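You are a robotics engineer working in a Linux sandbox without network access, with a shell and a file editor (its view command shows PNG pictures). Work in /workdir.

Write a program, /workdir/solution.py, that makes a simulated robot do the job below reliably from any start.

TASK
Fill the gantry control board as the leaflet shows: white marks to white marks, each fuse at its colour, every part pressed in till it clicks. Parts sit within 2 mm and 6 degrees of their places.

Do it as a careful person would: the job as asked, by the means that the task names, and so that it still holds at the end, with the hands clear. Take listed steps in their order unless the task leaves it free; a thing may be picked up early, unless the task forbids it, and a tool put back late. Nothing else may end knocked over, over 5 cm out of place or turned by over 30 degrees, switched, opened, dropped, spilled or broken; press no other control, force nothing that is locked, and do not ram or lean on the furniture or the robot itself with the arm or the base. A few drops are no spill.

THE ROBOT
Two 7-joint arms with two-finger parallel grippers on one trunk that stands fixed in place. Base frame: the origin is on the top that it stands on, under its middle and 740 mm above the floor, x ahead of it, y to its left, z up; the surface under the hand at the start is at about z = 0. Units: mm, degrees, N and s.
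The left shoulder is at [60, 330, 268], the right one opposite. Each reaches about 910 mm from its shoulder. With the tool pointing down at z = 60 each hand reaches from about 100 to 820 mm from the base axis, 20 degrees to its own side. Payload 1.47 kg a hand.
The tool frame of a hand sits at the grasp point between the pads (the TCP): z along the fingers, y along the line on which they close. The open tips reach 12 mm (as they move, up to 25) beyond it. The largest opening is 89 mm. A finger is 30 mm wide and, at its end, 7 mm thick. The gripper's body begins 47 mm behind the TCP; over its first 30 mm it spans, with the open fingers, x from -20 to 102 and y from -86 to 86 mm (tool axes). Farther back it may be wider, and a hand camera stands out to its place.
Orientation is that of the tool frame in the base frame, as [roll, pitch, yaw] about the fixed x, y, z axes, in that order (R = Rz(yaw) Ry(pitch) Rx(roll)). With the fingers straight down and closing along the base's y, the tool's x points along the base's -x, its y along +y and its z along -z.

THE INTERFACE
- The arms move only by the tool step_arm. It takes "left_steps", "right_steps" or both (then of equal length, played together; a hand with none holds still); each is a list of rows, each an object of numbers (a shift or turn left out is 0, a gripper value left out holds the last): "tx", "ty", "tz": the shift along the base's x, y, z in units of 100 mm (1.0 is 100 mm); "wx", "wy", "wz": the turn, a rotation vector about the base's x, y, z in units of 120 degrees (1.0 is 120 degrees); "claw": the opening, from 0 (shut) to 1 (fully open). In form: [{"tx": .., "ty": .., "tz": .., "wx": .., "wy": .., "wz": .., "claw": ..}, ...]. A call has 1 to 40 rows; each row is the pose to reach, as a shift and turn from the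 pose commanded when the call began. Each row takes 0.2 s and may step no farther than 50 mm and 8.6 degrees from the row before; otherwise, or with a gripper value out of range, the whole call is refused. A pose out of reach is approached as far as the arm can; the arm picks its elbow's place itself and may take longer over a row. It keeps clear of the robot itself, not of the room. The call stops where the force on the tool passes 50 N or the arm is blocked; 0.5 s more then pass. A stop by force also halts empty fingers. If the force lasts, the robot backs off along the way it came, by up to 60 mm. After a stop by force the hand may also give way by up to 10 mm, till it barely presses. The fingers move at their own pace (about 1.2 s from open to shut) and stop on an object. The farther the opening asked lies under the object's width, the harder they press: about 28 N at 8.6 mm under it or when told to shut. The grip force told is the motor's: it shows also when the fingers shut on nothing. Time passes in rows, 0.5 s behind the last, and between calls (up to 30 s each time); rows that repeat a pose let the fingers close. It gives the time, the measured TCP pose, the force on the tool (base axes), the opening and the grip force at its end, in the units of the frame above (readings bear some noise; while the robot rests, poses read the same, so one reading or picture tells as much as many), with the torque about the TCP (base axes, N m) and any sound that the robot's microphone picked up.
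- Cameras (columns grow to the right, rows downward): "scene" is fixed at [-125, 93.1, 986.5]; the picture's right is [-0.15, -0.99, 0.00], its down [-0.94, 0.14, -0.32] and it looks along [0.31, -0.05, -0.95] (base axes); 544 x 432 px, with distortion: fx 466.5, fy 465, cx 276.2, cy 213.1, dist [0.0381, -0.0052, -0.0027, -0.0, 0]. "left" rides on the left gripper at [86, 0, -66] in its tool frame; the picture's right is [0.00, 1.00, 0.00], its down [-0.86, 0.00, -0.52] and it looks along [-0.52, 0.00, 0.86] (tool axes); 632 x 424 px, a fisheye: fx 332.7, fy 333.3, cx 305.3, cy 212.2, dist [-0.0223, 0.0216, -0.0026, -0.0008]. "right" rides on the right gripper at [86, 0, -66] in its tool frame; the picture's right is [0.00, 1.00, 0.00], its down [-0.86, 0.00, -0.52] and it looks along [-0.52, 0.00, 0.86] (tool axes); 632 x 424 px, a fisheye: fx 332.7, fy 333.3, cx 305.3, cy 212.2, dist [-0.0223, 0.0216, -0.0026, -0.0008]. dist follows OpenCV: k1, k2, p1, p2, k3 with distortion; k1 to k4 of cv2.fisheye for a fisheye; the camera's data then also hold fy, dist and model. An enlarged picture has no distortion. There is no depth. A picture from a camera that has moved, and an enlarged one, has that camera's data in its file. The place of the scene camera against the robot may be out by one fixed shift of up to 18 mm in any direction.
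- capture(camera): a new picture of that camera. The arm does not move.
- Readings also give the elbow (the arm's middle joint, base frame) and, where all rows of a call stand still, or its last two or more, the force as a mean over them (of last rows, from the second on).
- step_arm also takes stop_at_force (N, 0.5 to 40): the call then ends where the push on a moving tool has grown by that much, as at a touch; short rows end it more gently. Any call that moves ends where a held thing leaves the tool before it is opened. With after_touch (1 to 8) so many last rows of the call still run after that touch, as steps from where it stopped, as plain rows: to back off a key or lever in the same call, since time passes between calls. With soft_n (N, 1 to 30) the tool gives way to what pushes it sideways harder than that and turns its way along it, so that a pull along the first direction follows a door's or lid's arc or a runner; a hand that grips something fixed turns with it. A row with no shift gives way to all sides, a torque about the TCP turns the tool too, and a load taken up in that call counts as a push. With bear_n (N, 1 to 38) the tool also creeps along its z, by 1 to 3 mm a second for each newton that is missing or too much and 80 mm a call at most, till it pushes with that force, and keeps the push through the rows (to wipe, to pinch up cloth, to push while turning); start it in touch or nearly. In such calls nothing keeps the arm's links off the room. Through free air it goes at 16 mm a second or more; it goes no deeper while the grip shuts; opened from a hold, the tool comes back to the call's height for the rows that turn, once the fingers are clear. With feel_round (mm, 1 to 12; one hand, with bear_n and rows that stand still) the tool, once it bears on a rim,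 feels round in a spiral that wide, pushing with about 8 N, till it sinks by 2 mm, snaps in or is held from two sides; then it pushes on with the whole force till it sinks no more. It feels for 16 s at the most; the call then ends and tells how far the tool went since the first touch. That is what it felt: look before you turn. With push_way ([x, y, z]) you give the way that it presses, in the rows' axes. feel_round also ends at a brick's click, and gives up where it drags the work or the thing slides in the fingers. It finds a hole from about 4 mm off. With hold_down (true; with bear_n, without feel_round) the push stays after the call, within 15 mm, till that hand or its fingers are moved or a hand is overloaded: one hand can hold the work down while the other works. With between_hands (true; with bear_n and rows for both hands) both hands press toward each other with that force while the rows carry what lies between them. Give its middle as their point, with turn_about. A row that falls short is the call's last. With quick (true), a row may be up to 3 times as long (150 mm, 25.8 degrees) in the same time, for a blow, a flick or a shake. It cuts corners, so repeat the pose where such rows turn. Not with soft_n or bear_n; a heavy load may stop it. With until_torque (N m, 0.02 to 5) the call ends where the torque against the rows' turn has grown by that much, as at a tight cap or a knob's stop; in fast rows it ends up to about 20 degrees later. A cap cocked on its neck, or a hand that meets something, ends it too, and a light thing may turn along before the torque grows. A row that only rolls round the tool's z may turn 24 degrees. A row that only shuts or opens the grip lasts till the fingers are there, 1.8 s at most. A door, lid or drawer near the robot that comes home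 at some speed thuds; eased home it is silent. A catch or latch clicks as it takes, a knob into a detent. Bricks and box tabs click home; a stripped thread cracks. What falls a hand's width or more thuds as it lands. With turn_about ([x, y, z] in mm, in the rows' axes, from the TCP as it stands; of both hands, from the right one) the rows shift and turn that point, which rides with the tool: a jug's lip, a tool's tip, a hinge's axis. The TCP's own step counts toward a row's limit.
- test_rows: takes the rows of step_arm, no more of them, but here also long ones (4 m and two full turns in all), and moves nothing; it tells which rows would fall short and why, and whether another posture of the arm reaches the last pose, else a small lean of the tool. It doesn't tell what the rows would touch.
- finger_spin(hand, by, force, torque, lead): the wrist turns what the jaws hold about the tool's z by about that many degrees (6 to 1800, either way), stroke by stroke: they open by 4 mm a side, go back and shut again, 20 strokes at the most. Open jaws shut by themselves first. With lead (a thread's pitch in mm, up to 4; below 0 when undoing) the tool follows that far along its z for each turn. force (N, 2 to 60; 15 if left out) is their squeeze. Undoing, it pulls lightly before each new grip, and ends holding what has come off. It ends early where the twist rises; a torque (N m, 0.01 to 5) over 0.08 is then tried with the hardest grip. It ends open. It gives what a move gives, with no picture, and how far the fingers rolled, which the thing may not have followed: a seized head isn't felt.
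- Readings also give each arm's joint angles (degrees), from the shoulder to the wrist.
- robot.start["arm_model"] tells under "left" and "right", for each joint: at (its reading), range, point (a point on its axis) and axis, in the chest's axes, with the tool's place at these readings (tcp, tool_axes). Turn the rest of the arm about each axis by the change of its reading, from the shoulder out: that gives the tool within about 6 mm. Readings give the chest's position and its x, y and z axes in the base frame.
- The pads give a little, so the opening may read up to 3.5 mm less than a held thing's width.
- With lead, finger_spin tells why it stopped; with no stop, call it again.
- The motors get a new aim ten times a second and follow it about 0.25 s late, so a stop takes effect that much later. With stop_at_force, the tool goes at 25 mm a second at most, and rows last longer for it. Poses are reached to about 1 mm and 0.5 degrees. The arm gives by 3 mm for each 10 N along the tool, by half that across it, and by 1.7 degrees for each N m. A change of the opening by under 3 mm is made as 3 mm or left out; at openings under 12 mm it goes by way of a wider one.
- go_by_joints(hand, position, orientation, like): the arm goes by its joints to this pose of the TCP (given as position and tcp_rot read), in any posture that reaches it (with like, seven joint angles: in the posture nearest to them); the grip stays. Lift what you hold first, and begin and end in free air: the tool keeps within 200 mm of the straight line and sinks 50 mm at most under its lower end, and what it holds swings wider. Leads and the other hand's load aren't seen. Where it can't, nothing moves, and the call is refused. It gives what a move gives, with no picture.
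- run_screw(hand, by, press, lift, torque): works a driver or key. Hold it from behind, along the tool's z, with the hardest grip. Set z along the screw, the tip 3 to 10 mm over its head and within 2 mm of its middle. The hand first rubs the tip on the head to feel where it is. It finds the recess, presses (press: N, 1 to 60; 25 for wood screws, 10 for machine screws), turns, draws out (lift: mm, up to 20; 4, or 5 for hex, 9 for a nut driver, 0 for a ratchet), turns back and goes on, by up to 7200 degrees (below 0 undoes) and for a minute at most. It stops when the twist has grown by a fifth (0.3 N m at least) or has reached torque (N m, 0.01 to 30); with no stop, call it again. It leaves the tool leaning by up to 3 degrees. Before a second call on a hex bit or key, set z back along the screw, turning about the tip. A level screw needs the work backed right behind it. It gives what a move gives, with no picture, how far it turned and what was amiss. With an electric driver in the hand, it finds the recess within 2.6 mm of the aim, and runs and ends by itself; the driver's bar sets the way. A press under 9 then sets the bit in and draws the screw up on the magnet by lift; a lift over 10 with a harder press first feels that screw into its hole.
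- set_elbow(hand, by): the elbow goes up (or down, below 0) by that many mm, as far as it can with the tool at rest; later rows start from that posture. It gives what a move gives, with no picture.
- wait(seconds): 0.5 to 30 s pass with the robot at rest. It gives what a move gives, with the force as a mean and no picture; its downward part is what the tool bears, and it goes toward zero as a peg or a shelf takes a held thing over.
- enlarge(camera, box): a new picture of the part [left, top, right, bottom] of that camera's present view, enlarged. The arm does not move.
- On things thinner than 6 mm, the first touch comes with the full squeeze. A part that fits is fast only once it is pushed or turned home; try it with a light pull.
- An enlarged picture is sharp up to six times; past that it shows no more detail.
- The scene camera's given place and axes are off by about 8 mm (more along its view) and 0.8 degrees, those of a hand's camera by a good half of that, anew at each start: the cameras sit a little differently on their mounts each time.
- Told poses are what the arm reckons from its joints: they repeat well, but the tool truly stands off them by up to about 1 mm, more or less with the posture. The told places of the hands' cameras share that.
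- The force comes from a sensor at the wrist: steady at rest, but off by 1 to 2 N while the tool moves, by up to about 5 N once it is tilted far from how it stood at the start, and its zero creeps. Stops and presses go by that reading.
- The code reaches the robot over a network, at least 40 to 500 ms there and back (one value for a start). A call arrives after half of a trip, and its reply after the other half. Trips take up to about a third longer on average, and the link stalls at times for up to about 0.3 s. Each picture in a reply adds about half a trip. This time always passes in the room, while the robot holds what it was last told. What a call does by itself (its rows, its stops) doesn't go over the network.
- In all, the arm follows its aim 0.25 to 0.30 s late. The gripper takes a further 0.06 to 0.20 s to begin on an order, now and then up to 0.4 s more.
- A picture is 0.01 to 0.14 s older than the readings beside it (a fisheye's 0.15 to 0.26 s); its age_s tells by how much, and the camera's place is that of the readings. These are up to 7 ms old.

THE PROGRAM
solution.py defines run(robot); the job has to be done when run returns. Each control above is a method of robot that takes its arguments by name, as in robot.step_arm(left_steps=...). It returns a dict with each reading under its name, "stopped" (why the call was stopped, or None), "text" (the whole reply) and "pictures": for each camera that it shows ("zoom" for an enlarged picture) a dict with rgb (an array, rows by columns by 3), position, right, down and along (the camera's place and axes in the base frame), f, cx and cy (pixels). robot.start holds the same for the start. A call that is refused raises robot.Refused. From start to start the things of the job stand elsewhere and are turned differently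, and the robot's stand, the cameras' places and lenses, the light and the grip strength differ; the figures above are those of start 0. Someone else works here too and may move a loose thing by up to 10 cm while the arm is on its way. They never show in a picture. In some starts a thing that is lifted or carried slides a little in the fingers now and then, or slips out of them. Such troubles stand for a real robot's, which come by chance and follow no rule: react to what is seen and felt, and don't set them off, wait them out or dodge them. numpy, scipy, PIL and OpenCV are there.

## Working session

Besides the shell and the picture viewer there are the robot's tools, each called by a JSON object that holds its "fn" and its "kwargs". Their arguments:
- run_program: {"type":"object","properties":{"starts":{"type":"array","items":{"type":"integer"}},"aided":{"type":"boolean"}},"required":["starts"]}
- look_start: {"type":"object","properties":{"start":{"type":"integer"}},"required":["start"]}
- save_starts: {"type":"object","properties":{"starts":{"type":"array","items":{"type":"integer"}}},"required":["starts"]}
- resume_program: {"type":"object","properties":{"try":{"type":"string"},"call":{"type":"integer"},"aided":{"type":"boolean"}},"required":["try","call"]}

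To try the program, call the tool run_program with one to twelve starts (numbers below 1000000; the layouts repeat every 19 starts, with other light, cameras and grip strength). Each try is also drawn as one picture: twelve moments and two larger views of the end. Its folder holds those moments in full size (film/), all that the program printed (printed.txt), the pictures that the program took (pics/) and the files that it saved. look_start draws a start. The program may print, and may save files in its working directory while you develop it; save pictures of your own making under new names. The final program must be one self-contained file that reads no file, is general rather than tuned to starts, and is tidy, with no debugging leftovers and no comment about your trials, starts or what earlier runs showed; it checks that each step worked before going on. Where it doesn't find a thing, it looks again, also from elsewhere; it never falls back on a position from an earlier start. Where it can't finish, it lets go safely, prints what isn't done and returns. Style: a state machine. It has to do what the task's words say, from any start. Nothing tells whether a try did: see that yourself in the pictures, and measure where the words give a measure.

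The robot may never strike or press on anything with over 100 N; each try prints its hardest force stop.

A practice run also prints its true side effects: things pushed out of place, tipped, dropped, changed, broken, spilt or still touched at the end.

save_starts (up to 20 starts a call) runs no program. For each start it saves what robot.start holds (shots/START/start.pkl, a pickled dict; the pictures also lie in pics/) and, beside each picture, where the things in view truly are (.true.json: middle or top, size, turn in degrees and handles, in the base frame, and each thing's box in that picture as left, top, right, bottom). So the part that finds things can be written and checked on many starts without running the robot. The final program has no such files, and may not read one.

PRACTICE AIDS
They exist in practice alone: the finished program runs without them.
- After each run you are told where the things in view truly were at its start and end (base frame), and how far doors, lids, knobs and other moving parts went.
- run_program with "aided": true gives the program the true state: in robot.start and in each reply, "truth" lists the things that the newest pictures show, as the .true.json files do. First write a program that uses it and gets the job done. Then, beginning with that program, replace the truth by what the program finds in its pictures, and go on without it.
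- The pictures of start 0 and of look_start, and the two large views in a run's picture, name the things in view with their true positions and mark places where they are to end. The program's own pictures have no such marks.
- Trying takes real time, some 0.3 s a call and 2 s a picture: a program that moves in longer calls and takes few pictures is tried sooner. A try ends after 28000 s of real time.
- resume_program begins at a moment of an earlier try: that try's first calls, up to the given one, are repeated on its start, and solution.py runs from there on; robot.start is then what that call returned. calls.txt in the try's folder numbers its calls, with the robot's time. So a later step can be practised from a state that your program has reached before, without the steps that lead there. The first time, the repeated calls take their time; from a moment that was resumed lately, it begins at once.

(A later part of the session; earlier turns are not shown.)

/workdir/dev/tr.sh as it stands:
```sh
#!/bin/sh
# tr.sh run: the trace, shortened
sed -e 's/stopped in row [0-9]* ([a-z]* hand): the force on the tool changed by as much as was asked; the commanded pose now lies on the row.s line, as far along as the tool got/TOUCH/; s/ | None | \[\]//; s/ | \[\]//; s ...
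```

{"fn": "run_program", "kwargs": {"starts": [46,47,48,51,53,54,55,40]}}

```text
start 46: the program ran to its end; ended at 895 s after 650 calls; force stops 0; side effects: none; picture: runs/030_start46/film.png
truly, at the start (base frame, mm): purple stepper driver middle [334.0, 371.0, 12.0], turned 17.0 degrees; green terminal block middle [560.0, -120.0, 12.0], turned -26.0 degrees; purple stepper driver middle [183.0, 269.0, 12.0], turned -90.0 degrees; green terminal block middle [240.0, 47.0, 12.0], turned -63.0 degrees; purple stepper driver middle [245.0, 354.0, 12.0], turned 112.0 degrees; green terminal block middle [466.0, 145.0, 12.0], turned 179.0 degrees; red fuse middle [401.0, 76.0, 15.0], turned 108.0 degrees; blue fuse middle [338.0, 61.0, 8.0], turned 90.0 degrees; yellow fuse middle [461.0, 87.0, 3.0], turned 17.0 degrees; black relay middle [319.0, 431.0, 18.0], turned 30.0 degrees; black relay middle [150.0, 402.0, 18.0], turned -94.0 degrees; blue processor module middle [434.0, 384.0, 10.0], turned -53.0 degrees; brown capacitor middle [202.0, -56.0, 9.0], turned 170.0 degrees; control board leaflet middle [607.0, 129.0, 133.0], turned -89.0 degrees; pink parts holder middle [385.0, -45.0, 8.0], turned -90.0 degrees; dark output flange middle [352.0, 700.0, 26.0], turned -80.0 degrees
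truly, at the end (base frame, mm): purple stepper driver middle [351.0, 227.0, 26.0], turned -90.0 degrees; green terminal block middle [401.0, 179.0, 26.0], turned -90.0 degrees; purple stepper driver middle [351.0, 179.0, 26.0], turned -89.0 degrees; green terminal block middle [401.0, 275.0, 26.0], turned -90.0 degrees; purple stepper driver middle [351.0, 275.0, 26.0], turned -90.0 degrees; green terminal block middle [401.0, 227.0, 26.0], turned -90.0 degrees; red fuse middle [295.0, 176.0, 24.0], turned 90.0 degrees; blue fuse middle [295.0, 146.0, 24.0], turned 90.0 degrees; yellow fuse middle [295.0, 116.0, 24.0], turned -90.0 degrees; black relay middle [297.0, 226.0, 33.0], turned -90.0 degrees; black relay middle [297.0, 278.0, 32.0], turned -90.0 degrees; blue processor module middle [367.0, 92.0, 24.0], turned -90.0 degrees; brown capacitor middle [377.0, 136.0, 34.0], turned -90.0 degrees; wooden puzzle frame middle [365.0, -490.0, 9.0], turned -90.0 degrees; pink puzzle piece middle [390.0, -325.0, 16.0], turned 176.0 degrees; red puzzle piece middle [280.0, -330.0, 16.0], turned 10.0 degrees
All parts are seated.
time 894.7 real 1131 seated 13

start 47: the program ran to its end; ended at 1028 s after 673 calls; force stops 0; side effects: none; picture: runs/030_start47/film.png
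truly, at the start (base frame, mm): purple stepper driver middle [327.0, 309.0, 12.0], turned 8.0 degrees; green terminal block middle [84.0, -26.0, 12.0], turned -132.0 degrees; purple stepper driver middle [393.0, 114.0, 12.0], turned 21.0 degrees; green terminal block middle [413.0, -264.0, 12.0], turned -66.0 degrees; purple stepper driver middle [403.0, -93.0, 12.0], turned 169.0 degrees; green terminal block middle [265.0, -179.0, 7.0], turned -77.0 degrees; red fuse middle [243.0, -75.0, 15.0], turned 65.0 degrees; blue fuse middle [155.0, -174.0, 3.0], turned -57.0 degrees; yellow fuse middle [227.0, -146.0, 3.0], turned -110.0 degrees; black relay middle [417.0, 238.0, 18.0], turned -179.0 degrees; black relay middle [172.0, 221.0, 18.0], turned -2.0 degrees; blue processor module middle [282.0, 271.0, 10.0], turned -168.0 degrees; brown capacitor middle [202.0, -239.0, 9.0], turned -26.0 degrees; pink parts holder middle [335.0, -195.0, 8.0], turned -90.0 degrees; control board leaflet middle [564.0, 40.0, 133.0], turned -90.0 degrees; white puzzle piece middle [380.0, -368.0, 16.0], turned 96.0 degrees
truly, at the end (base frame, mm): purple stepper driver middle [301.0, 125.0, 26.0], turned -90.0 degrees; green terminal block middle [351.0, 29.0, 26.0], turned -89.0 degrees; purple stepper driver middle [301.0, 77.0, 26.0], turned -90.0 degrees; green terminal block middle [351.0, 125.0, 26.0], turned -90.0 degrees; purple stepper driver middle [301.0, 29.0, 26.0], turned -90.0 degrees; green terminal block middle [351.0, 77.0, 26.0], turned -90.0 degrees; red fuse middle [245.0, 26.0, 24.0], turned -90.0 degrees; blue fuse middle [245.0, -4.0, 24.0], turned -90.0 degrees; yellow fuse middle [245.0, -34.0, 24.0], turned -90.0 degrees; black relay middle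 [247.0, 128.0, 32.0], turned -90.0 degrees; black relay middle [247.0, 76.0, 32.0], turned -90.0 degrees; blue processor module middle [317.0, -58.0, 24.0], turned -90.0 degrees; brown capacitor middle [327.0, -14.0, 34.0], turned -90.0 degrees; pink puzzle piece middle [340.0, -475.0, 16.0], turned 176.0 degrees; dark output flange middle [302.0, 550.0, 26.0], turned -80.0 degrees; white puzzle piece middle [380.0, -368.0, 16.0], turned 96.0 degrees
All parts are seated.
time 1027.8 real 1268 seated 13

start 48: the program ran to its end; ended at 982 s after 620 calls; force stops 0; side effects: none; picture: runs/030_start48/film.png
truly, at the start (base frame, mm): purple stepper driver middle [368.0, 296.0, 12.0], turned 140.0 degrees; green terminal block middle [404.0, 232.0, 12.0], turned -155.0 degrees; purple stepper driver middle [505.0, 360.0, 12.0], turned 71.0 degrees; green terminal block middle [233.0, -256.0, 12.0], turned -86.0 degrees; purple stepper driver middle [219.0, 368.0, 12.0], turned 177.0 degrees; green terminal block middle [403.0, -8.0, 7.0], turned 101.0 degrees; red fuse middle [350.0, -24.0, 15.0], turned 87.0 degrees; blue fuse middle [171.0, -1.0, 3.0], turned 95.0 degrees; yellow fuse middle [190.0, -140.0, 3.0], turned 123.0 degrees; black relay middle [122.0, 221.0, 18.0], turned 117.0 degrees; black relay middle [325.0, 370.0, 18.0], turned 136.0 degrees; blue processor module middle [144.0, 126.0, 10.0], turned 23.0 degrees; brown capacitor middle [141.0, -6.0, 9.0], turned -86.0 degrees; control board leaflet middle [534.0, 75.0, 133.0], turned -90.0 degrees; pink parts holder middle [335.0, -145.0, 8.0], turned -90.0 degrees; white puzzle piece middle [380.0, -318.0, 16.0], turned 96.0 degrees
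truly, at the end (base frame, mm): purple stepper driver middle [301.0, 79.0, 26.0], turned -90.0 degrees; green terminal block middle [351.0, 175.0, 26.0], turned -90.0 degrees; purple stepper driver middle [301.0, 175.0, 26.0], turned -90.0 degrees; green terminal block middle [351.0, 79.0, 26.0], turned -90.0 degrees; purple stepper driver middle [301.0, 127.0, 26.0], turned -90.0 degrees; green terminal block middle [351.0, 127.0, 26.0], turned -90.0 degrees; red fuse middle [245.0, 76.0, 24.0], turned -90.0 degrees; blue fuse middle [245.0, 46.0, 24.0], turned -90.0 degrees; yellow fuse middle [245.0, 16.0, 24.0], turned -90.0 degrees; black relay middle [247.0, 126.0, 32.0], turned -90.0 degrees; black relay middle [247.0, 178.0, 32.0], turned -90.0 degrees; blue processor module middle [317.0, -8.0, 24.0], turned -90.0 degrees; brown capacitor middle [327.0, 36.0, 34.0], turned -90.0 degrees; pink puzzle piece middle [340.0, -425.0, 16.0], turned 176.0 degrees; white puzzle piece middle [380.0, -318.0, 16.0], turned 96.0 degrees; dark output flange middle [302.0, 600.0, 26.0], turned -80.0 degrees
All parts are seated.
time 981.7 real 1205 seated 13

start 51: the program ran to its end; ended at 864 s after 565 calls; force stops 0; side effects: none; picture: runs/030_start51/film.png
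truly, at the start (base frame, mm): purple stepper driver middle [351.0, 304.0, 12.0], turned 60.0 degrees; green terminal block middle [102.0, -235.0, 12.0], turned -3.0 degrees; purple stepper driver middle [153.0, 86.0, 12.0], turned 9.0 degrees; green terminal block middle [203.0, -163.0, 12.0], turned -155.0 degrees; purple stepper driver middle [186.0, 209.0, 12.0], turned 81.0 degrees; green terminal block middle [432.0, -121.0, 12.0], turned -145.0 degrees; red fuse middle [212.0, -224.0, 3.0], turned -110.0 degrees; blue fuse middle [138.0, -130.0, 3.0], turned -20.0 degrees; yellow fuse middle [257.0, -310.0, 3.0], turned -146.0 degrees; black relay middle [426.0, 201.0, 18.0], turned 31.0 degrees; black relay middle [272.0, 268.0, 18.0], turned -168.0 degrees; blue processor module middle [90.0, 59.0, 10.0], turned -105.0 degrees; brown capacitor middle [414.0, -191.0, 9.0], turned 23.0 degrees; pink parts holder middle [335.0, -195.0, 8.0], turned -90.0 degrees; control board leaflet middle [562.0, 52.0, 133.0], turned -90.0 degrees; white puzzle piece middle [380.0, -368.0, 16.0], turned 96.0 degrees
truly, at the end (base frame, mm): purple stepper driver middle [301.0, 29.0, 26.0], turned -90.0 degrees; green terminal block middle [351.0, 29.0, 27.0], turned -90.0 degrees; purple stepper driver middle [301.0, 77.0, 26.0], turned -90.0 degrees; green terminal block middle [351.0, 125.0, 26.0], turned -90.0 degrees; purple stepper driver middle [301.0, 125.0, 26.0], turned -90.0 degrees; green terminal block middle [351.0, 77.0, 26.0], turned -90.0 degrees; red fuse middle [245.0, 26.0, 24.0], turned -90.0 degrees; blue fuse middle [245.0, -4.0, 24.0], turned -90.0 degrees; yellow fuse middle [245.0, -34.0, 24.0], turned -90.0 degrees; black relay middle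 [247.0, 128.0, 32.0], turned -90.0 degrees; black relay middle [247.0, 76.0, 32.0], turned -90.0 degrees; blue processor module middle [317.0, -58.0, 24.0], turned -90.0 degrees; brown capacitor middle [327.0, -14.0, 34.0], turned -90.0 degrees; pink puzzle piece middle [340.0, -475.0, 16.0], turned 176.0 degrees; dark output flange middle [302.0, 550.0, 26.0], turned -80.0 degrees; white puzzle piece middle [380.0, -368.0, 16.0], turned 96.0 degrees
All parts are seated.
time 864.1 real 1067 seated 13

start 53: the program ran to its end; ended at 855 s after 615 calls; force stops 0; side effects: none; picture: runs/030_start53/film.png
truly, at the start (base frame, mm): purple stepper driver middle [374.0, 273.0, 12.0], turned -66.0 degrees; green terminal block middle [170.0, -125.0, 12.0], turned -2.0 degrees; purple stepper driver middle [394.0, 204.0, 12.0], turned -146.0 degrees; green terminal block middle [440.0, -168.0, 12.0], turned -65.0 degrees; purple stepper driver middle [420.0, -102.0, 12.0], turned 179.0 degrees; green terminal block middle [181.0, -62.0, 7.0], turned 78.0 degrees; red fuse middle [246.0, -121.0, 3.0], turned 126.0 degrees; blue fuse middle [178.0, -307.0, 3.0], turned -52.0 degrees; yellow fuse middle [160.0, -170.0, 3.0], turned -160.0 degrees; black relay middle [127.0, 92.0, 18.0], turned 164.0 degrees; black relay middle [237.0, 321.0, 18.0], turned 163.0 degrees; blue processor module middle [441.0, 43.0, 10.0], turned -45.0 degrees; brown capacitor middle [402.0, -298.0, 9.0], turned 85.0 degrees; pink parts holder middle [335.0, -195.0, 8.0], turned -90.0 degrees; control board leaflet middle [582.0, 28.0, 133.0], turned -90.0 degrees; white puzzle piece middle [380.0, -368.0, 16.0], turned 96.0 degrees
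truly, at the end (base frame, mm): purple stepper driver middle [301.0, 77.0, 26.0], turned -90.0 degrees; green terminal block middle [351.0, 77.0, 26.0], turned -90.0 degrees; purple stepper driver middle [301.0, 125.0, 26.0], turned -90.0 degrees; green terminal block middle [351.0, 29.0, 26.0], turned -90.0 degrees; purple stepper driver middle [301.0, 29.0, 26.0], turned -90.0 degrees; green terminal block middle [351.0, 125.0, 26.0], turned -90.0 degrees; red fuse middle [245.0, 26.0, 24.0], turned -90.0 degrees; blue fuse middle [245.0, -4.0, 24.0], turned -90.0 degrees; yellow fuse middle [245.0, -34.0, 24.0], turned -90.0 degrees; black relay middle [247.0, 76.0, 33.0], turned -90.0 degrees; black relay middle [247.0, 128.0, 32.0], turned -90.0 degrees; blue processor module middle [317.0, -58.0, 24.0], turned -90.0 degrees; brown capacitor middle [327.0, -15.0, 34.0], turned -90.0 degrees; pink puzzle piece middle [340.0, -475.0, 16.0], turned 176.0 degrees; dark output flange middle [302.0, 550.0, 26.0], turned -80.0 degrees; white puzzle piece middle [380.0, -368.0, 16.0], turned 96.0 degrees
All parts are seated.
time 855.3 real 1084 seated 13

start 54: the program ran to its end; ended at 819 s after 593 calls; force stops 0; side effects: none; picture: runs/030_start54/film.png
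truly, at the start (base frame, mm): purple stepper driver middle [383.0, 435.0, 12.0], turned 6.0 degrees; green terminal block middle [479.0, 147.0, 12.0], turned 111.0 degrees; purple stepper driver middle [349.0, 328.0, 12.0], turned 52.0 degrees; green terminal block middle [263.0, -175.0, 12.0], turned -77.0 degrees; purple stepper driver middle [176.0, 75.0, 12.0], turned -64.0 degrees; green terminal block middle [142.0, -57.0, 12.0], turned 7.0 degrees; red fuse middle [273.0, 56.0, 15.0], turned 23.0 degrees; blue fuse middle [276.0, -107.0, 3.0], turned -175.0 degrees; yellow fuse middle [188.0, 26.0, 3.0], turned -66.0 degrees; black relay middle [165.0, 190.0, 18.0], turned -44.0 degrees; black relay middle [286.0, 374.0, 18.0], turned -9.0 degrees; blue processor module middle [227.0, 193.0, 10.0], turned 118.0 degrees; brown capacitor middle [418.0, -182.0, 9.0], turned -5.0 degrees; control board leaflet middle [629.0, 58.0, 133.0], turned -89.0 degrees; pink parts holder middle [385.0, -95.0, 8.0], turned -90.0 degrees; white puzzle piece middle [430.0, -268.0, 16.0], turned 96.0 degrees
truly, at the end (base frame, mm): purple stepper driver middle [351.0, 225.0, 26.0], turned -90.0 degrees; green terminal block middle [401.0, 177.0, 26.0], turned -90.0 degrees; purple stepper driver middle [351.0, 129.0, 26.0], turned -90.0 degrees; green terminal block middle [401.0, 225.0, 26.0], turned -90.0 degrees; purple stepper driver middle [351.0, 177.0, 26.0], turned -90.0 degrees; green terminal block middle [401.0, 129.0, 26.0], turned -90.0 degrees; red fuse middle [295.0, 126.0, 24.0], turned -90.0 degrees; blue fuse middle [295.0, 96.0, 24.0], turned -90.0 degrees; yellow fuse middle [295.0, 66.0, 24.0], turned -90.0 degrees; black relay middle [297.0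, 228.0, 32.0], turned -90.0 degrees; black relay middle [297.0, 176.0, 32.0], turned -90.0 degrees; blue processor module middle [367.0, 42.0, 24.0], turned -90.0 degrees; brown capacitor middle [377.0, 86.0, 34.0], turned -90.0 degrees; pink puzzle piece middle [390.0, -375.0, 16.0], turned 176.0 degrees; wooden puzzle frame middle [365.0, -540.0, 9.0], turned -90.0 degrees; red puzzle piece middle [280.0, -380.0, 16.0], turned 10.0 degrees
All parts are seated.
time 818.8 real 1033 seated 13

start 55: the program ran to its end; ended at 1047 s after 608 calls; force stops 0; side effects: none; picture: runs/030_start55/film.png
truly, at the start (base frame, mm): purple stepper driver middle [363.0, 260.0, 12.0], turned -98.0 degrees; green terminal block middle [252.0, -242.0, 12.0], turned -77.0 degrees; purple stepper driver middle [413.0, 341.0, 12.0], turned -53.0 degrees; green terminal block middle [230.0, 73.0, 12.0], turned -170.0 degrees; purple stepper driver middle [188.0, 178.0, 12.0], turned 133.0 degrees; green terminal block middle [547.0, -222.0, 12.0], turned -64.0 degrees; red fuse middle [300.0, -96.0, 3.0], turned 21.0 degrees; blue fuse middle [464.0, -88.0, 3.0], turned -155.0 degrees; yellow fuse middle [361.0, -153.0, 19.0], turned -90.0 degrees; black relay middle [488.0, 128.0, 18.0], turned 33.0 degrees; black relay middle [286.0, 344.0, 18.0], turned 1.0 degrees; blue processor module middle [216.0, 372.0, 10.0], turned -161.0 degrees; brown capacitor middle [204.0, -135.0, 9.0], turned 157.0 degrees; pink parts holder middle [385.0, -145.0, 8.0], turned -90.0 degrees; control board leaflet middle [628.0, 125.0, 133.0], turned -92.0 degrees; white puzzle piece middle [430.0, -318.0, 16.0], turned 96.0 degrees
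truly, at the end (base frame, mm): purple stepper driver middle [351.0, 79.0, 26.0], turned -90.0 degrees; green terminal block middle [401.0, 127.0, 26.0], turned -90.0 degrees; purple stepper driver middle [351.0, 175.0, 26.0], turned -90.0 degrees; green terminal block middle [401.0, 175.0, 26.0], turned -90.0 degrees; purple stepper driver middle [351.0, 127.0, 26.0], turned -89.0 degrees; green terminal block middle [401.0, 79.0, 26.0], turned -90.0 degrees; red fuse middle [295.0, 76.0, 24.0], turned -90.0 degrees; blue fuse middle [295.0, 46.0, 24.0], turned 90.0 degrees; yellow fuse middle [295.0, 16.0, 24.0], turned -90.0 degrees; black relay middle [297.0, 178.0, 32.0], turned -90.0 degrees; black relay middle [297.0, 126.0, 32.0], turned -90.0 degrees; blue processor module middle [367.0, -8.0, 24.0], turned -90.0 degrees; brown capacitor middle [377.0, 36.0, 34.0], turned -90.0 degrees; pink puzzle piece middle [390.0, -425.0, 16.0], turned 176.0 degrees; red puzzle piece middle [280.0, -430.0, 16.0], turned 10.0 degrees; dark output flange middle [352.0, 600.0, 26.0], turned -80.0 degrees
All parts are seated.
time 1046.5 real 1193 seated 13

start 40: the program ran to its end; ended at 1046 s after 655 calls; force stops 0; side effects: none; picture: runs/030_start40/film.png
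truly, at the start (base frame, mm): purple stepper driver middle [358.0, 300.0, 12.0], turned -124.0 degrees; green terminal block middle [140.0, -220.0, 12.0], turned 13.0 degrees; purple stepper driver middle [228.0, 243.0, 12.0], turned 150.0 degrees; green terminal block middle [404.0, -42.0, 12.0], turned 135.0 degrees; purple stepper driver middle [163.0, 160.0, 12.0], turned 71.0 degrees; green terminal block middle [411.0, 86.0, 12.0], turned -14.0 degrees; red fuse middle [230.0, -127.0, 3.0], turned -50.0 degrees; blue fuse middle [364.0, -93.0, 6.0], turned 90.0 degrees; yellow fuse middle [466.0, -203.0, 3.0], turned 54.0 degrees; black relay middle [311.0, 236.0, 18.0], turned -142.0 degrees; black relay middle [297.0, 292.0, 18.0], turned -50.0 degrees; blue processor module middle [337.0, 373.0, 10.0], turned -17.0 degrees; brown capacitor middle [456.0, -258.0, 9.0], turned 26.0 degrees; control board leaflet middle [576.0, 56.0, 133.0], turned -91.0 degrees; pink parts holder middle [335.0, -195.0, 8.0], turned -90.0 degrees; white puzzle piece middle [380.0, -368.0, 16.0], turned 96.0 degrees
truly, at the end (base frame, mm): purple stepper driver middle [301.0, 77.0, 26.0], turned -90.0 degrees; green terminal block middle [351.0, 29.0, 26.0], turned -91.0 degrees; purple stepper driver middle [301.0, 125.0, 26.0], turned -90.0 degrees; green terminal block middle [351.0, 125.0, 26.0], turned -90.0 degrees; purple stepper driver middle [301.0, 29.0, 26.0], turned -90.0 degrees; green terminal block middle [351.0, 77.0, 26.0], turned -90.0 degrees; red fuse middle [245.0, 26.0, 24.0], turned -90.0 degrees; blue fuse middle [245.0, -4.0, 24.0], turned -90.0 degrees; yellow fuse middle [245.0, -34.0, 24.0], turned -90.0 degrees; black relay middle [247.0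, 76.0, 32.0], turned -90.0 degrees; black relay middle [247.0, 128.0, 32.0], turned -90.0 degrees; blue processor module middle [317.0, -58.0, 25.0], turned -90.0 degrees; brown capacitor middle [327.0, -14.0, 34.0], turned -90.0 degrees; pink puzzle piece middle [340.0, -475.0, 16.0], turned 176.0 degrees; dark output flange middle [302.0, 550.0, 26.0], turned -80.0 degrees; white puzzle piece middle [380.0, -368.0, 16.0], turned 96.0 degrees
MOTOR Z: the left hand was stopped (left hand): the held thing left the tool; the commanded pose is now the measured one.
All parts are seated.
time 1046.3 real 1234 seated 13
```

```bash
cd /workdir; cat > dev/sum.sh <<'E'
#!/bin/sh
# sum.sh run-prefix: sounds, troubles and detours of each try
for r in /workdir/runs/$1*; do t=$r/trace.txt
echo "== $(basename $r) snaps $(grep -c snap $t) thud $(grep -c thud $t) pop $(grep -c '| pop\|, pop' $t) refused $(grep -c REFUSED $t) lay $(grep -c '] lay_down' $t) pass $(grep -c '] pass_over' $t) press $(grep -c '] press' $t) search $(grep -c '] search' $t) survey $(grep -c '] survey' $t) review $(grep -c '] review' $t) bears $(grep -c bear_n $t)"
grep "TROUBLE\|BUG" $t | cut -c1-200
sed -n '/] review/,$p' $t | grep height | awk '{printf "%s ", ($2=="None"?"None":sprintf("%.1f",$2))} END {print ""}'
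done
E
chmod +x dev/sum.sh; dev/sum.sh 030; cat runs/030*/trace.txt | grep "held#" | awk '{for(i=1;i<=NF;i++) if($i=="sup" && $(i+1)<0.62) print}' | cut -c1-140
```

```text
== 030_start40 snaps 13 thud 0 pop 0 refused 1 lay 1 pass 5 press 0 search 1 survey 1 review 1 bears 13
  TROUBLE the left hand was stopped (left hand): the held thing left the tool; the commanded pose is now the measured one
1.8 0.9 1.0 0.9 0.5 0.6 0.6 0.9 0.6 1.8 0.4 0.5 0.1 
== 030_start46 snaps 13 thud 0 pop 0 refused 0 lay 3 pass 4 press 0 search 0 survey 1 review 1 bears 13
0.7 0.4 None 0.8 1.0 0.6 0.4 0.6 None 0.3 0.3 0.3 None 0.4 1.1 0.5 
== 030_start47 snaps 13 thud 0 pop 0 refused 0 lay 2 pass 5 press 1 search 1 survey 1 review 1 bears 14
0.7 1.0 0.6 0.7 0.4 0.6 0.6 0.2 0.2 0.5 0.5 0.4 0.2 
== 030_start48 snaps 13 thud 0 pop 0 refused 1 lay 1 pass 5 press 0 search 0 survey 1 review 1 bears 13
0.8 0.9 0.6 0.8 0.4 0.5 0.8 0.9 0.3 0.7 0.8 0.4 0.4 
== 030_start51 snaps 13 thud 0 pop 0 refused 1 lay 0 pass 4 press 0 search 0 survey 1 review 1 bears 13
0.9 0.7 0.8 0.7 0.3 0.4 0.6 0.2 0.2 1.0 0.2 0.4 0.2 
== 030_start53 snaps 13 thud 0 pop 0 refused 0 lay 1 pass 5 press 0 search 0 survey 1 review 1 bears 13
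0.9 0.8 0.8 0.5 -0.1 0.5 0.6 1.5 0.8 1.8 0.7 1.0 1.0 
== 030_start54 snaps 13 thud 0 pop 0 refused 0 lay 1 pass 4 press 0 search 0 survey 1 review 1 bears 13
1.0 0.8 1.1 0.6 0.5 0.5 0.6 0.6 0.6 0.5 -0.1 0.7 0.4 
== 030_start55 snaps 13 thud 0 pop 0 refused 0 lay 1 pass 3 press 0 search 1 survey 1 review 1 bears 13
0.6 0.9 0.5 1.0 0.4 0.5 0.6 0.6 0.6 0.2 0.2 0.4 0.2 
```

View /workdir/runs/030_start46/film.png

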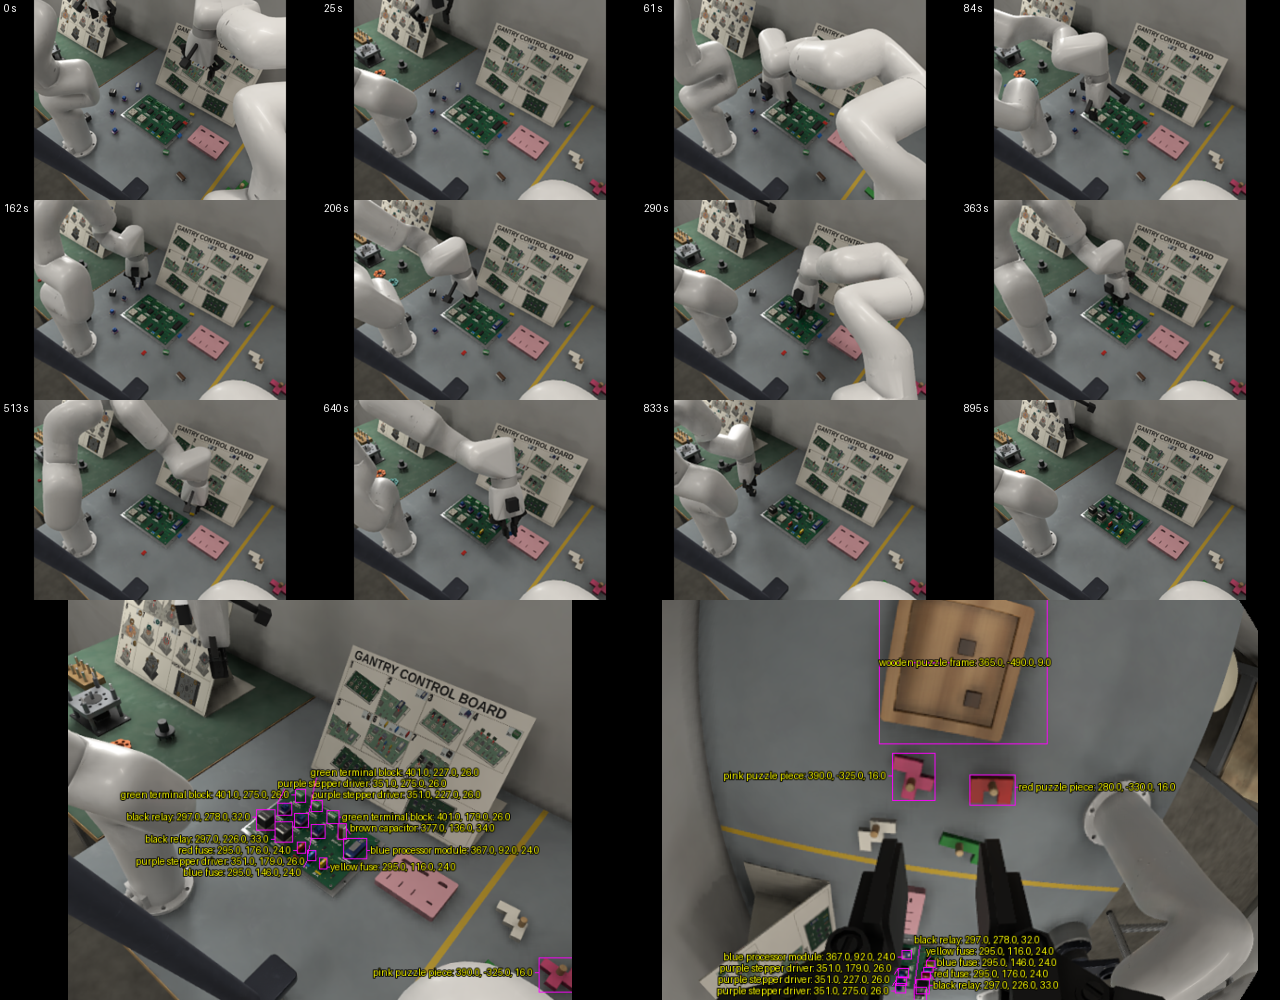

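```bash
cd /workdir; dev/tr.sh 030_start47 | grep -v "{} pos" | grep -B14 -A12 "] search\|] press" | cut -c1-230; echo ------; dev/tr.sh 030_start55 | grep -v "{} pos" | grep -B8 -A14 "] search" | cut -c1-230; echo -----; dev/tr.sh 030_start40 | grep -v "{} pos" | grep -B14 -A14 "TROUBLE" | cut -c1-230
```

```text
[S0 c0 t=0 real=0] begin None
[S1 c2 t=2 real=2] survey None
[S2 c73 t=92 real=161] choose None
[S3 c73 t=92 real=161] locate PROCESSOR
[S4 c73 t=92 real=161] approach PROCESSOR
 plan [282.58 270.83 9.66] ('right', 0.8, 'hold1 w12 +13 z[0. 0. -1.] x[-1. 0. -0.] tip[-0.99 0. 6.16] A172')
[S5 c78 t=130 real=185] aim PROCESSOR
 followed#22 processor worth 0.00 sup 0.01 moved [7.95 5.81 0.02] turned [-0.39 1.13 78.78]
[S6 c80 t=131 real=188] search PROCESSOR
[S7 c86 t=141 real=201] locate PROCESSOR
 inspect [282.58 270.83 9.66] None
[S8 c95 t=155 real=220] locate PROCESSOR
 inspect [245.18 206.82 9.36] (([245.67, 205.41, 8.95]), ([-0., 0., 1.]), 0.67)
[S9 c101 t=163 real=229] approach PROCESSOR
 plan [245.67 205.41 9.51] ('right', 0.6, 'hold1 w12 +13 z[0. 0. -1.] x[-1. 0. -0.] tip[-1. 0. 6.13] A172')
[S10 c106 t=175 real=238] aim PROCESSOR
 followed#29 processor worth 0.65 sup 0.85 moved [1.98 0.11 0.02] turned [0.64 -0.16 -0.1]
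[S11 c108 t=177 real=240] pick PROCESSOR
 #111 right {'saf': 4.0} pos [246.8, 206.2, 37.0] F [-0.3, 0.2, -0.1] w 24.5 g 0.1
[S12 c114 t=184 real=246] route PROCESSOR
 held#30 processor worth 0.48 sup 0.83 moved [-0.05 0.13 -0.01] turned [0.02 0.08 0.22]
--
 #379 right {'saf': 4.0} pos [289.8, -120.1, 104.1] F [-0.6, 0.3, -0.5] w 28.8 g 0.1
[S85 c382 t=588 real=754] route 2200 uF
 held#79 capacitor worth 0.56 sup 0.90 moved [-0.45 0.04 0.57] turned [0.31 0.88 0.59]
[S86 c384 t=589 real=757] insert 2200 uF
 held#80 capacitor worth 0.64 sup 0.91 moved [-0.31 0.06 0.53] turned [0.29 0.18 -0.39]
 goal [327.92 -16.42 66.76] from here [-1.64 0.09 -16.51 -0.03 0.39 -0.35] hold1 w18 +11 z[-0.01 0.02 -1.] x[0. -1. -0.02] tip[0.1 -1.17 20.68] A62
 held#81 capacitor worth 0.63 sup 0.90 moved [-0.16 0.09 0.19] turned [0.3 0.13 0.01]
 goal [327.79 -16.68 67.29] from here [-0.12 0.04 -10.41 0.29 0.18 0.13] hold1 w18 +11 z[-0.01 0.02 -1.] x[0. -1. -0.02] tip[0.13 -1.35 20.86] A62
 #394 right {'bear_n': 28, 'push_way': [-0.0, -0.0, -1.0], 'feel_round': 3} pos [328.6, -16.3, 67.0] F [-4.2, 1.2, 8.7] w 17.5 g 28.0
 held#82 capacitor worth 0.55 sup 0.89 moved [-0.83 0.09 -1.28] turned [-0.04 -0.14 -1.75]
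 goal [327.87 -17.39 65.71] from here [-1.14 -0.7 -1.27 -0.58 -0.34 0.71] hold1 w18 +11 z[0. 0.02 -1.] x[-0.03 -1. -0.02] tip[0.03 -2.13 19.56] A62
[S87 c396 t=620 real=797] release 2200 uF
[S88 c399 t=623 real=801] verify 2200 uF
 height#83 3.2377791631757766
[S89 c401 t=624 real=803] press 2200 uF
 #404 right {'saf': 4.0} pos [327.3, -14.6, 81.7] F [-0.1, 0.6, 1.3] w 0.0 g 22.4 | TOUCH
 #405 right {'bear_n': 30, 'push_way': [-0.0, -0.0, -1.0], 'soft_n': 4} pos [327.8, -12.6, 77.7] F [-3.2, -2.4, 29.8] w 0.0 g 22.0 | None | snap
[S90 c407 t=638 real=816] verify 2200 uF
 height#84 0.02049009037304117
[S91 c409 t=639 real=817] choose 2200 uF
[S92 c409 t=639 real=817] locate 20 A
 inspect [227.82 -147.25 2.63] (([227.54, -146.98, 2.73]), ([0., 1., -0.]), 0.72)
[S93 c415 t=646 real=826] approach 20 A
 plan [227.54 -146.98 2.74] ('right', 6.7, 'hold0 w19 +13 z[0. -1. 0.] x[0. -0. -1.] tip[0. -2.23 -10.99] A18')
[S94 c418 t=657 real=838] aim 20 A
 followed#87 yellow fuse worth 0.79 sup 0.88 moved [0.6 0.3 -0.05] turned [0.06 -0.12 -0.07]
[S95 c420 t=658 real=840] pick 20 A
------
[S25 c153 t=274 real=331] verify DRIVER X
 height#33 0.7184702733465773
[S26 c155 t=276 real=334] choose DRIVER X
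[S27 c155 t=276 real=334] locate DRIVER Y
[S28 c155 t=276 real=334] approach DRIVER Y
 plan [363.55 259.74 11.54] ('left', 0.3, 'hold1 w12.25 +13 z[-0.01 0. -1.] x[1. 0. -0.01] tip[1.47 0. 6.87] A132')
[S29 c158 t=283 real=339] aim DRIVER Y
 followed#34 driver worth 0.00 sup 0.00 moved [0. 0. 0.] turned [0. 0. 0.]
[S30 c160 t=284 real=343] search DRIVER Y
[S31 c163 t=289 real=350] locate DRIVER Y
 inspect [187.6 177.71 11.43] (([187.64, 177.77, 12.18]), ([0.01, -0. , 1.]), 0.75)
[S32 c169 t=300 real=363] approach DRIVER Y
 plan [187.64 177.77 11.48] ('right', 0.9, 'hold1 w12.25 +13 z[-0.01 0. -1.] x[-1. 0. 0.01] tip[1.48 0. 6.85] A132')
[S33 c175 t=313 real=374] aim DRIVER Y
 followed#38 driver worth 0.80 sup 0.90 moved [-0.35 0.23 0.21] turned [0.08 0.31 -0.3]
[S34 c177 t=314 real=378] pick DRIVER Y
 #180 right {'saf': 4.0} pos [186.2, 177.4, 38.7] F [-0.4, 0.5, 0.1] w 25.6 g 0.0
[S35 c183 t=323 real=387] route DRIVER Y
 held#39 driver worth 0.63 sup 0.84 moved [-0.19 0.04 -0.22] turned [0.42 0.42 -0.17]
[S36 c185 t=325 real=390] insert DRIVER Y
 held#40 driver worth 0.52 sup 0.79 moved [0.06 0.14 0.] turned [0.22 0.1 -0.1]
 goal [351.51 127.03 52.74] from here [-0.53 -0.88 -16.66 -0.23 0.12 0.42] hold1 w12.25 +13 z[0. 0. -1.] x[-1. 0. -0.] tip[1.07 -0.15 7.65] A132
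 held#41 driver worth 0.51 sup 0.76 moved [0.03 0.12 -0.02] turned [0.32 0.07 -0.04]
-----
[S55 c259 t=416 real=519] verify MOTOR Y
 height#57 0.6632055414388729
[S56 c261 t=417 real=521] choose MOTOR Y
[S57 c261 t=417 real=521] locate MOTOR Z
 inspect [140.3 -218.55 11.97] (([140.74, -219.45, 11.58]), ([-0., 0., 1.]), 0.65)
[S58 c268 t=429 real=534] approach MOTOR Z
 plan [140.74 -219.45 11.99] ('left', 1.5, 'hold0 w13 +13 z[0. 0.2 -0.98] x[0. -0.98 -0.2] tip[0. 0.19 7.1] A196')
[S59 c274 t=444 real=546] aim MOTOR Z
 followed#60 terminal block worth 0.70 sup 0.84 moved [0.27 -0.39 0.04] turned [-0.12 0.02 0.6]
[S60 c276 t=445 real=547] pick MOTOR Z
 #279 left {'saf': 4.0} pos [145.6, -218.4, 39.1] F [-0.4, -0.3, 0.0] w 26.0 g 0.1
[S61 c282 t=454 real=555] route MOTOR Z
 held#61 terminal block worth 0.49 sup 0.71 moved [0.18 0.14 -0.02] turned [-0.09 0.44 -0.01]
[S62 c284 t=455 real=558] insert MOTOR Z
 TROUBLE the left hand was stopped (left hand): the held thing left the tool; the commanded pose is now the measured one
[S63 c286 t=461 real=564] recover MOTOR Z
[S64 c290 t=466 real=568] search MOTOR Z
[S65 c294 t=470 real=574] locate MOTOR Z
 inspect [453.04 -44.75 7.] (([453. , -45.49, 11.38]), ([0. , -1. , -0.01]), 0.45)
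[S66 c302 t=484 real=589] approach MOTOR Z
 plan [453. -45.49 11.13] ('right', 7.6, 'hold0 w13 +13 z[0. 0.92 -0.4] x[0. -0.4 -0.92] tip[0. -9.06 -7.14] A56')
[S67 c305 t=497 real=601] aim MOTOR Z
 followed#65 terminal block worth 0.44 sup 0.65 moved [-0.58 0.12 -0.02] turned [0.04 0.24 -0.06]
[S68 c307 t=498 real=603] pick MOTOR Z
 #310 right {'saf': 4.0} pos [453.5, -46.5, 42.9] F [0.1, -0.9, -0.2] w 26.4 g 0.1
[S69 c313 t=507 real=612] route MOTOR Z
 held#66 terminal block worth 0.31 sup 0.80 moved [0.14 0.31 0.07] turned [-0.02 -0.47 -0.03]
 meeting hold0 w13 +13 z[0. 0.91 -0.41] x[-0. -0.41 -0.91] tip[0.3 -9.24 -6.9] A54 -> hold0 w13 +11 z[0. -0.21 -0.98] x[0. -0.98 0.21] tip[0. 0.75 11.53] A98 [('right', ([290.29, -169.61, 98.25]), ([0. , 0.55, -0.84])), ('left', (
[S70 c315 t=508 real=615] pass_over MOTOR Z
```

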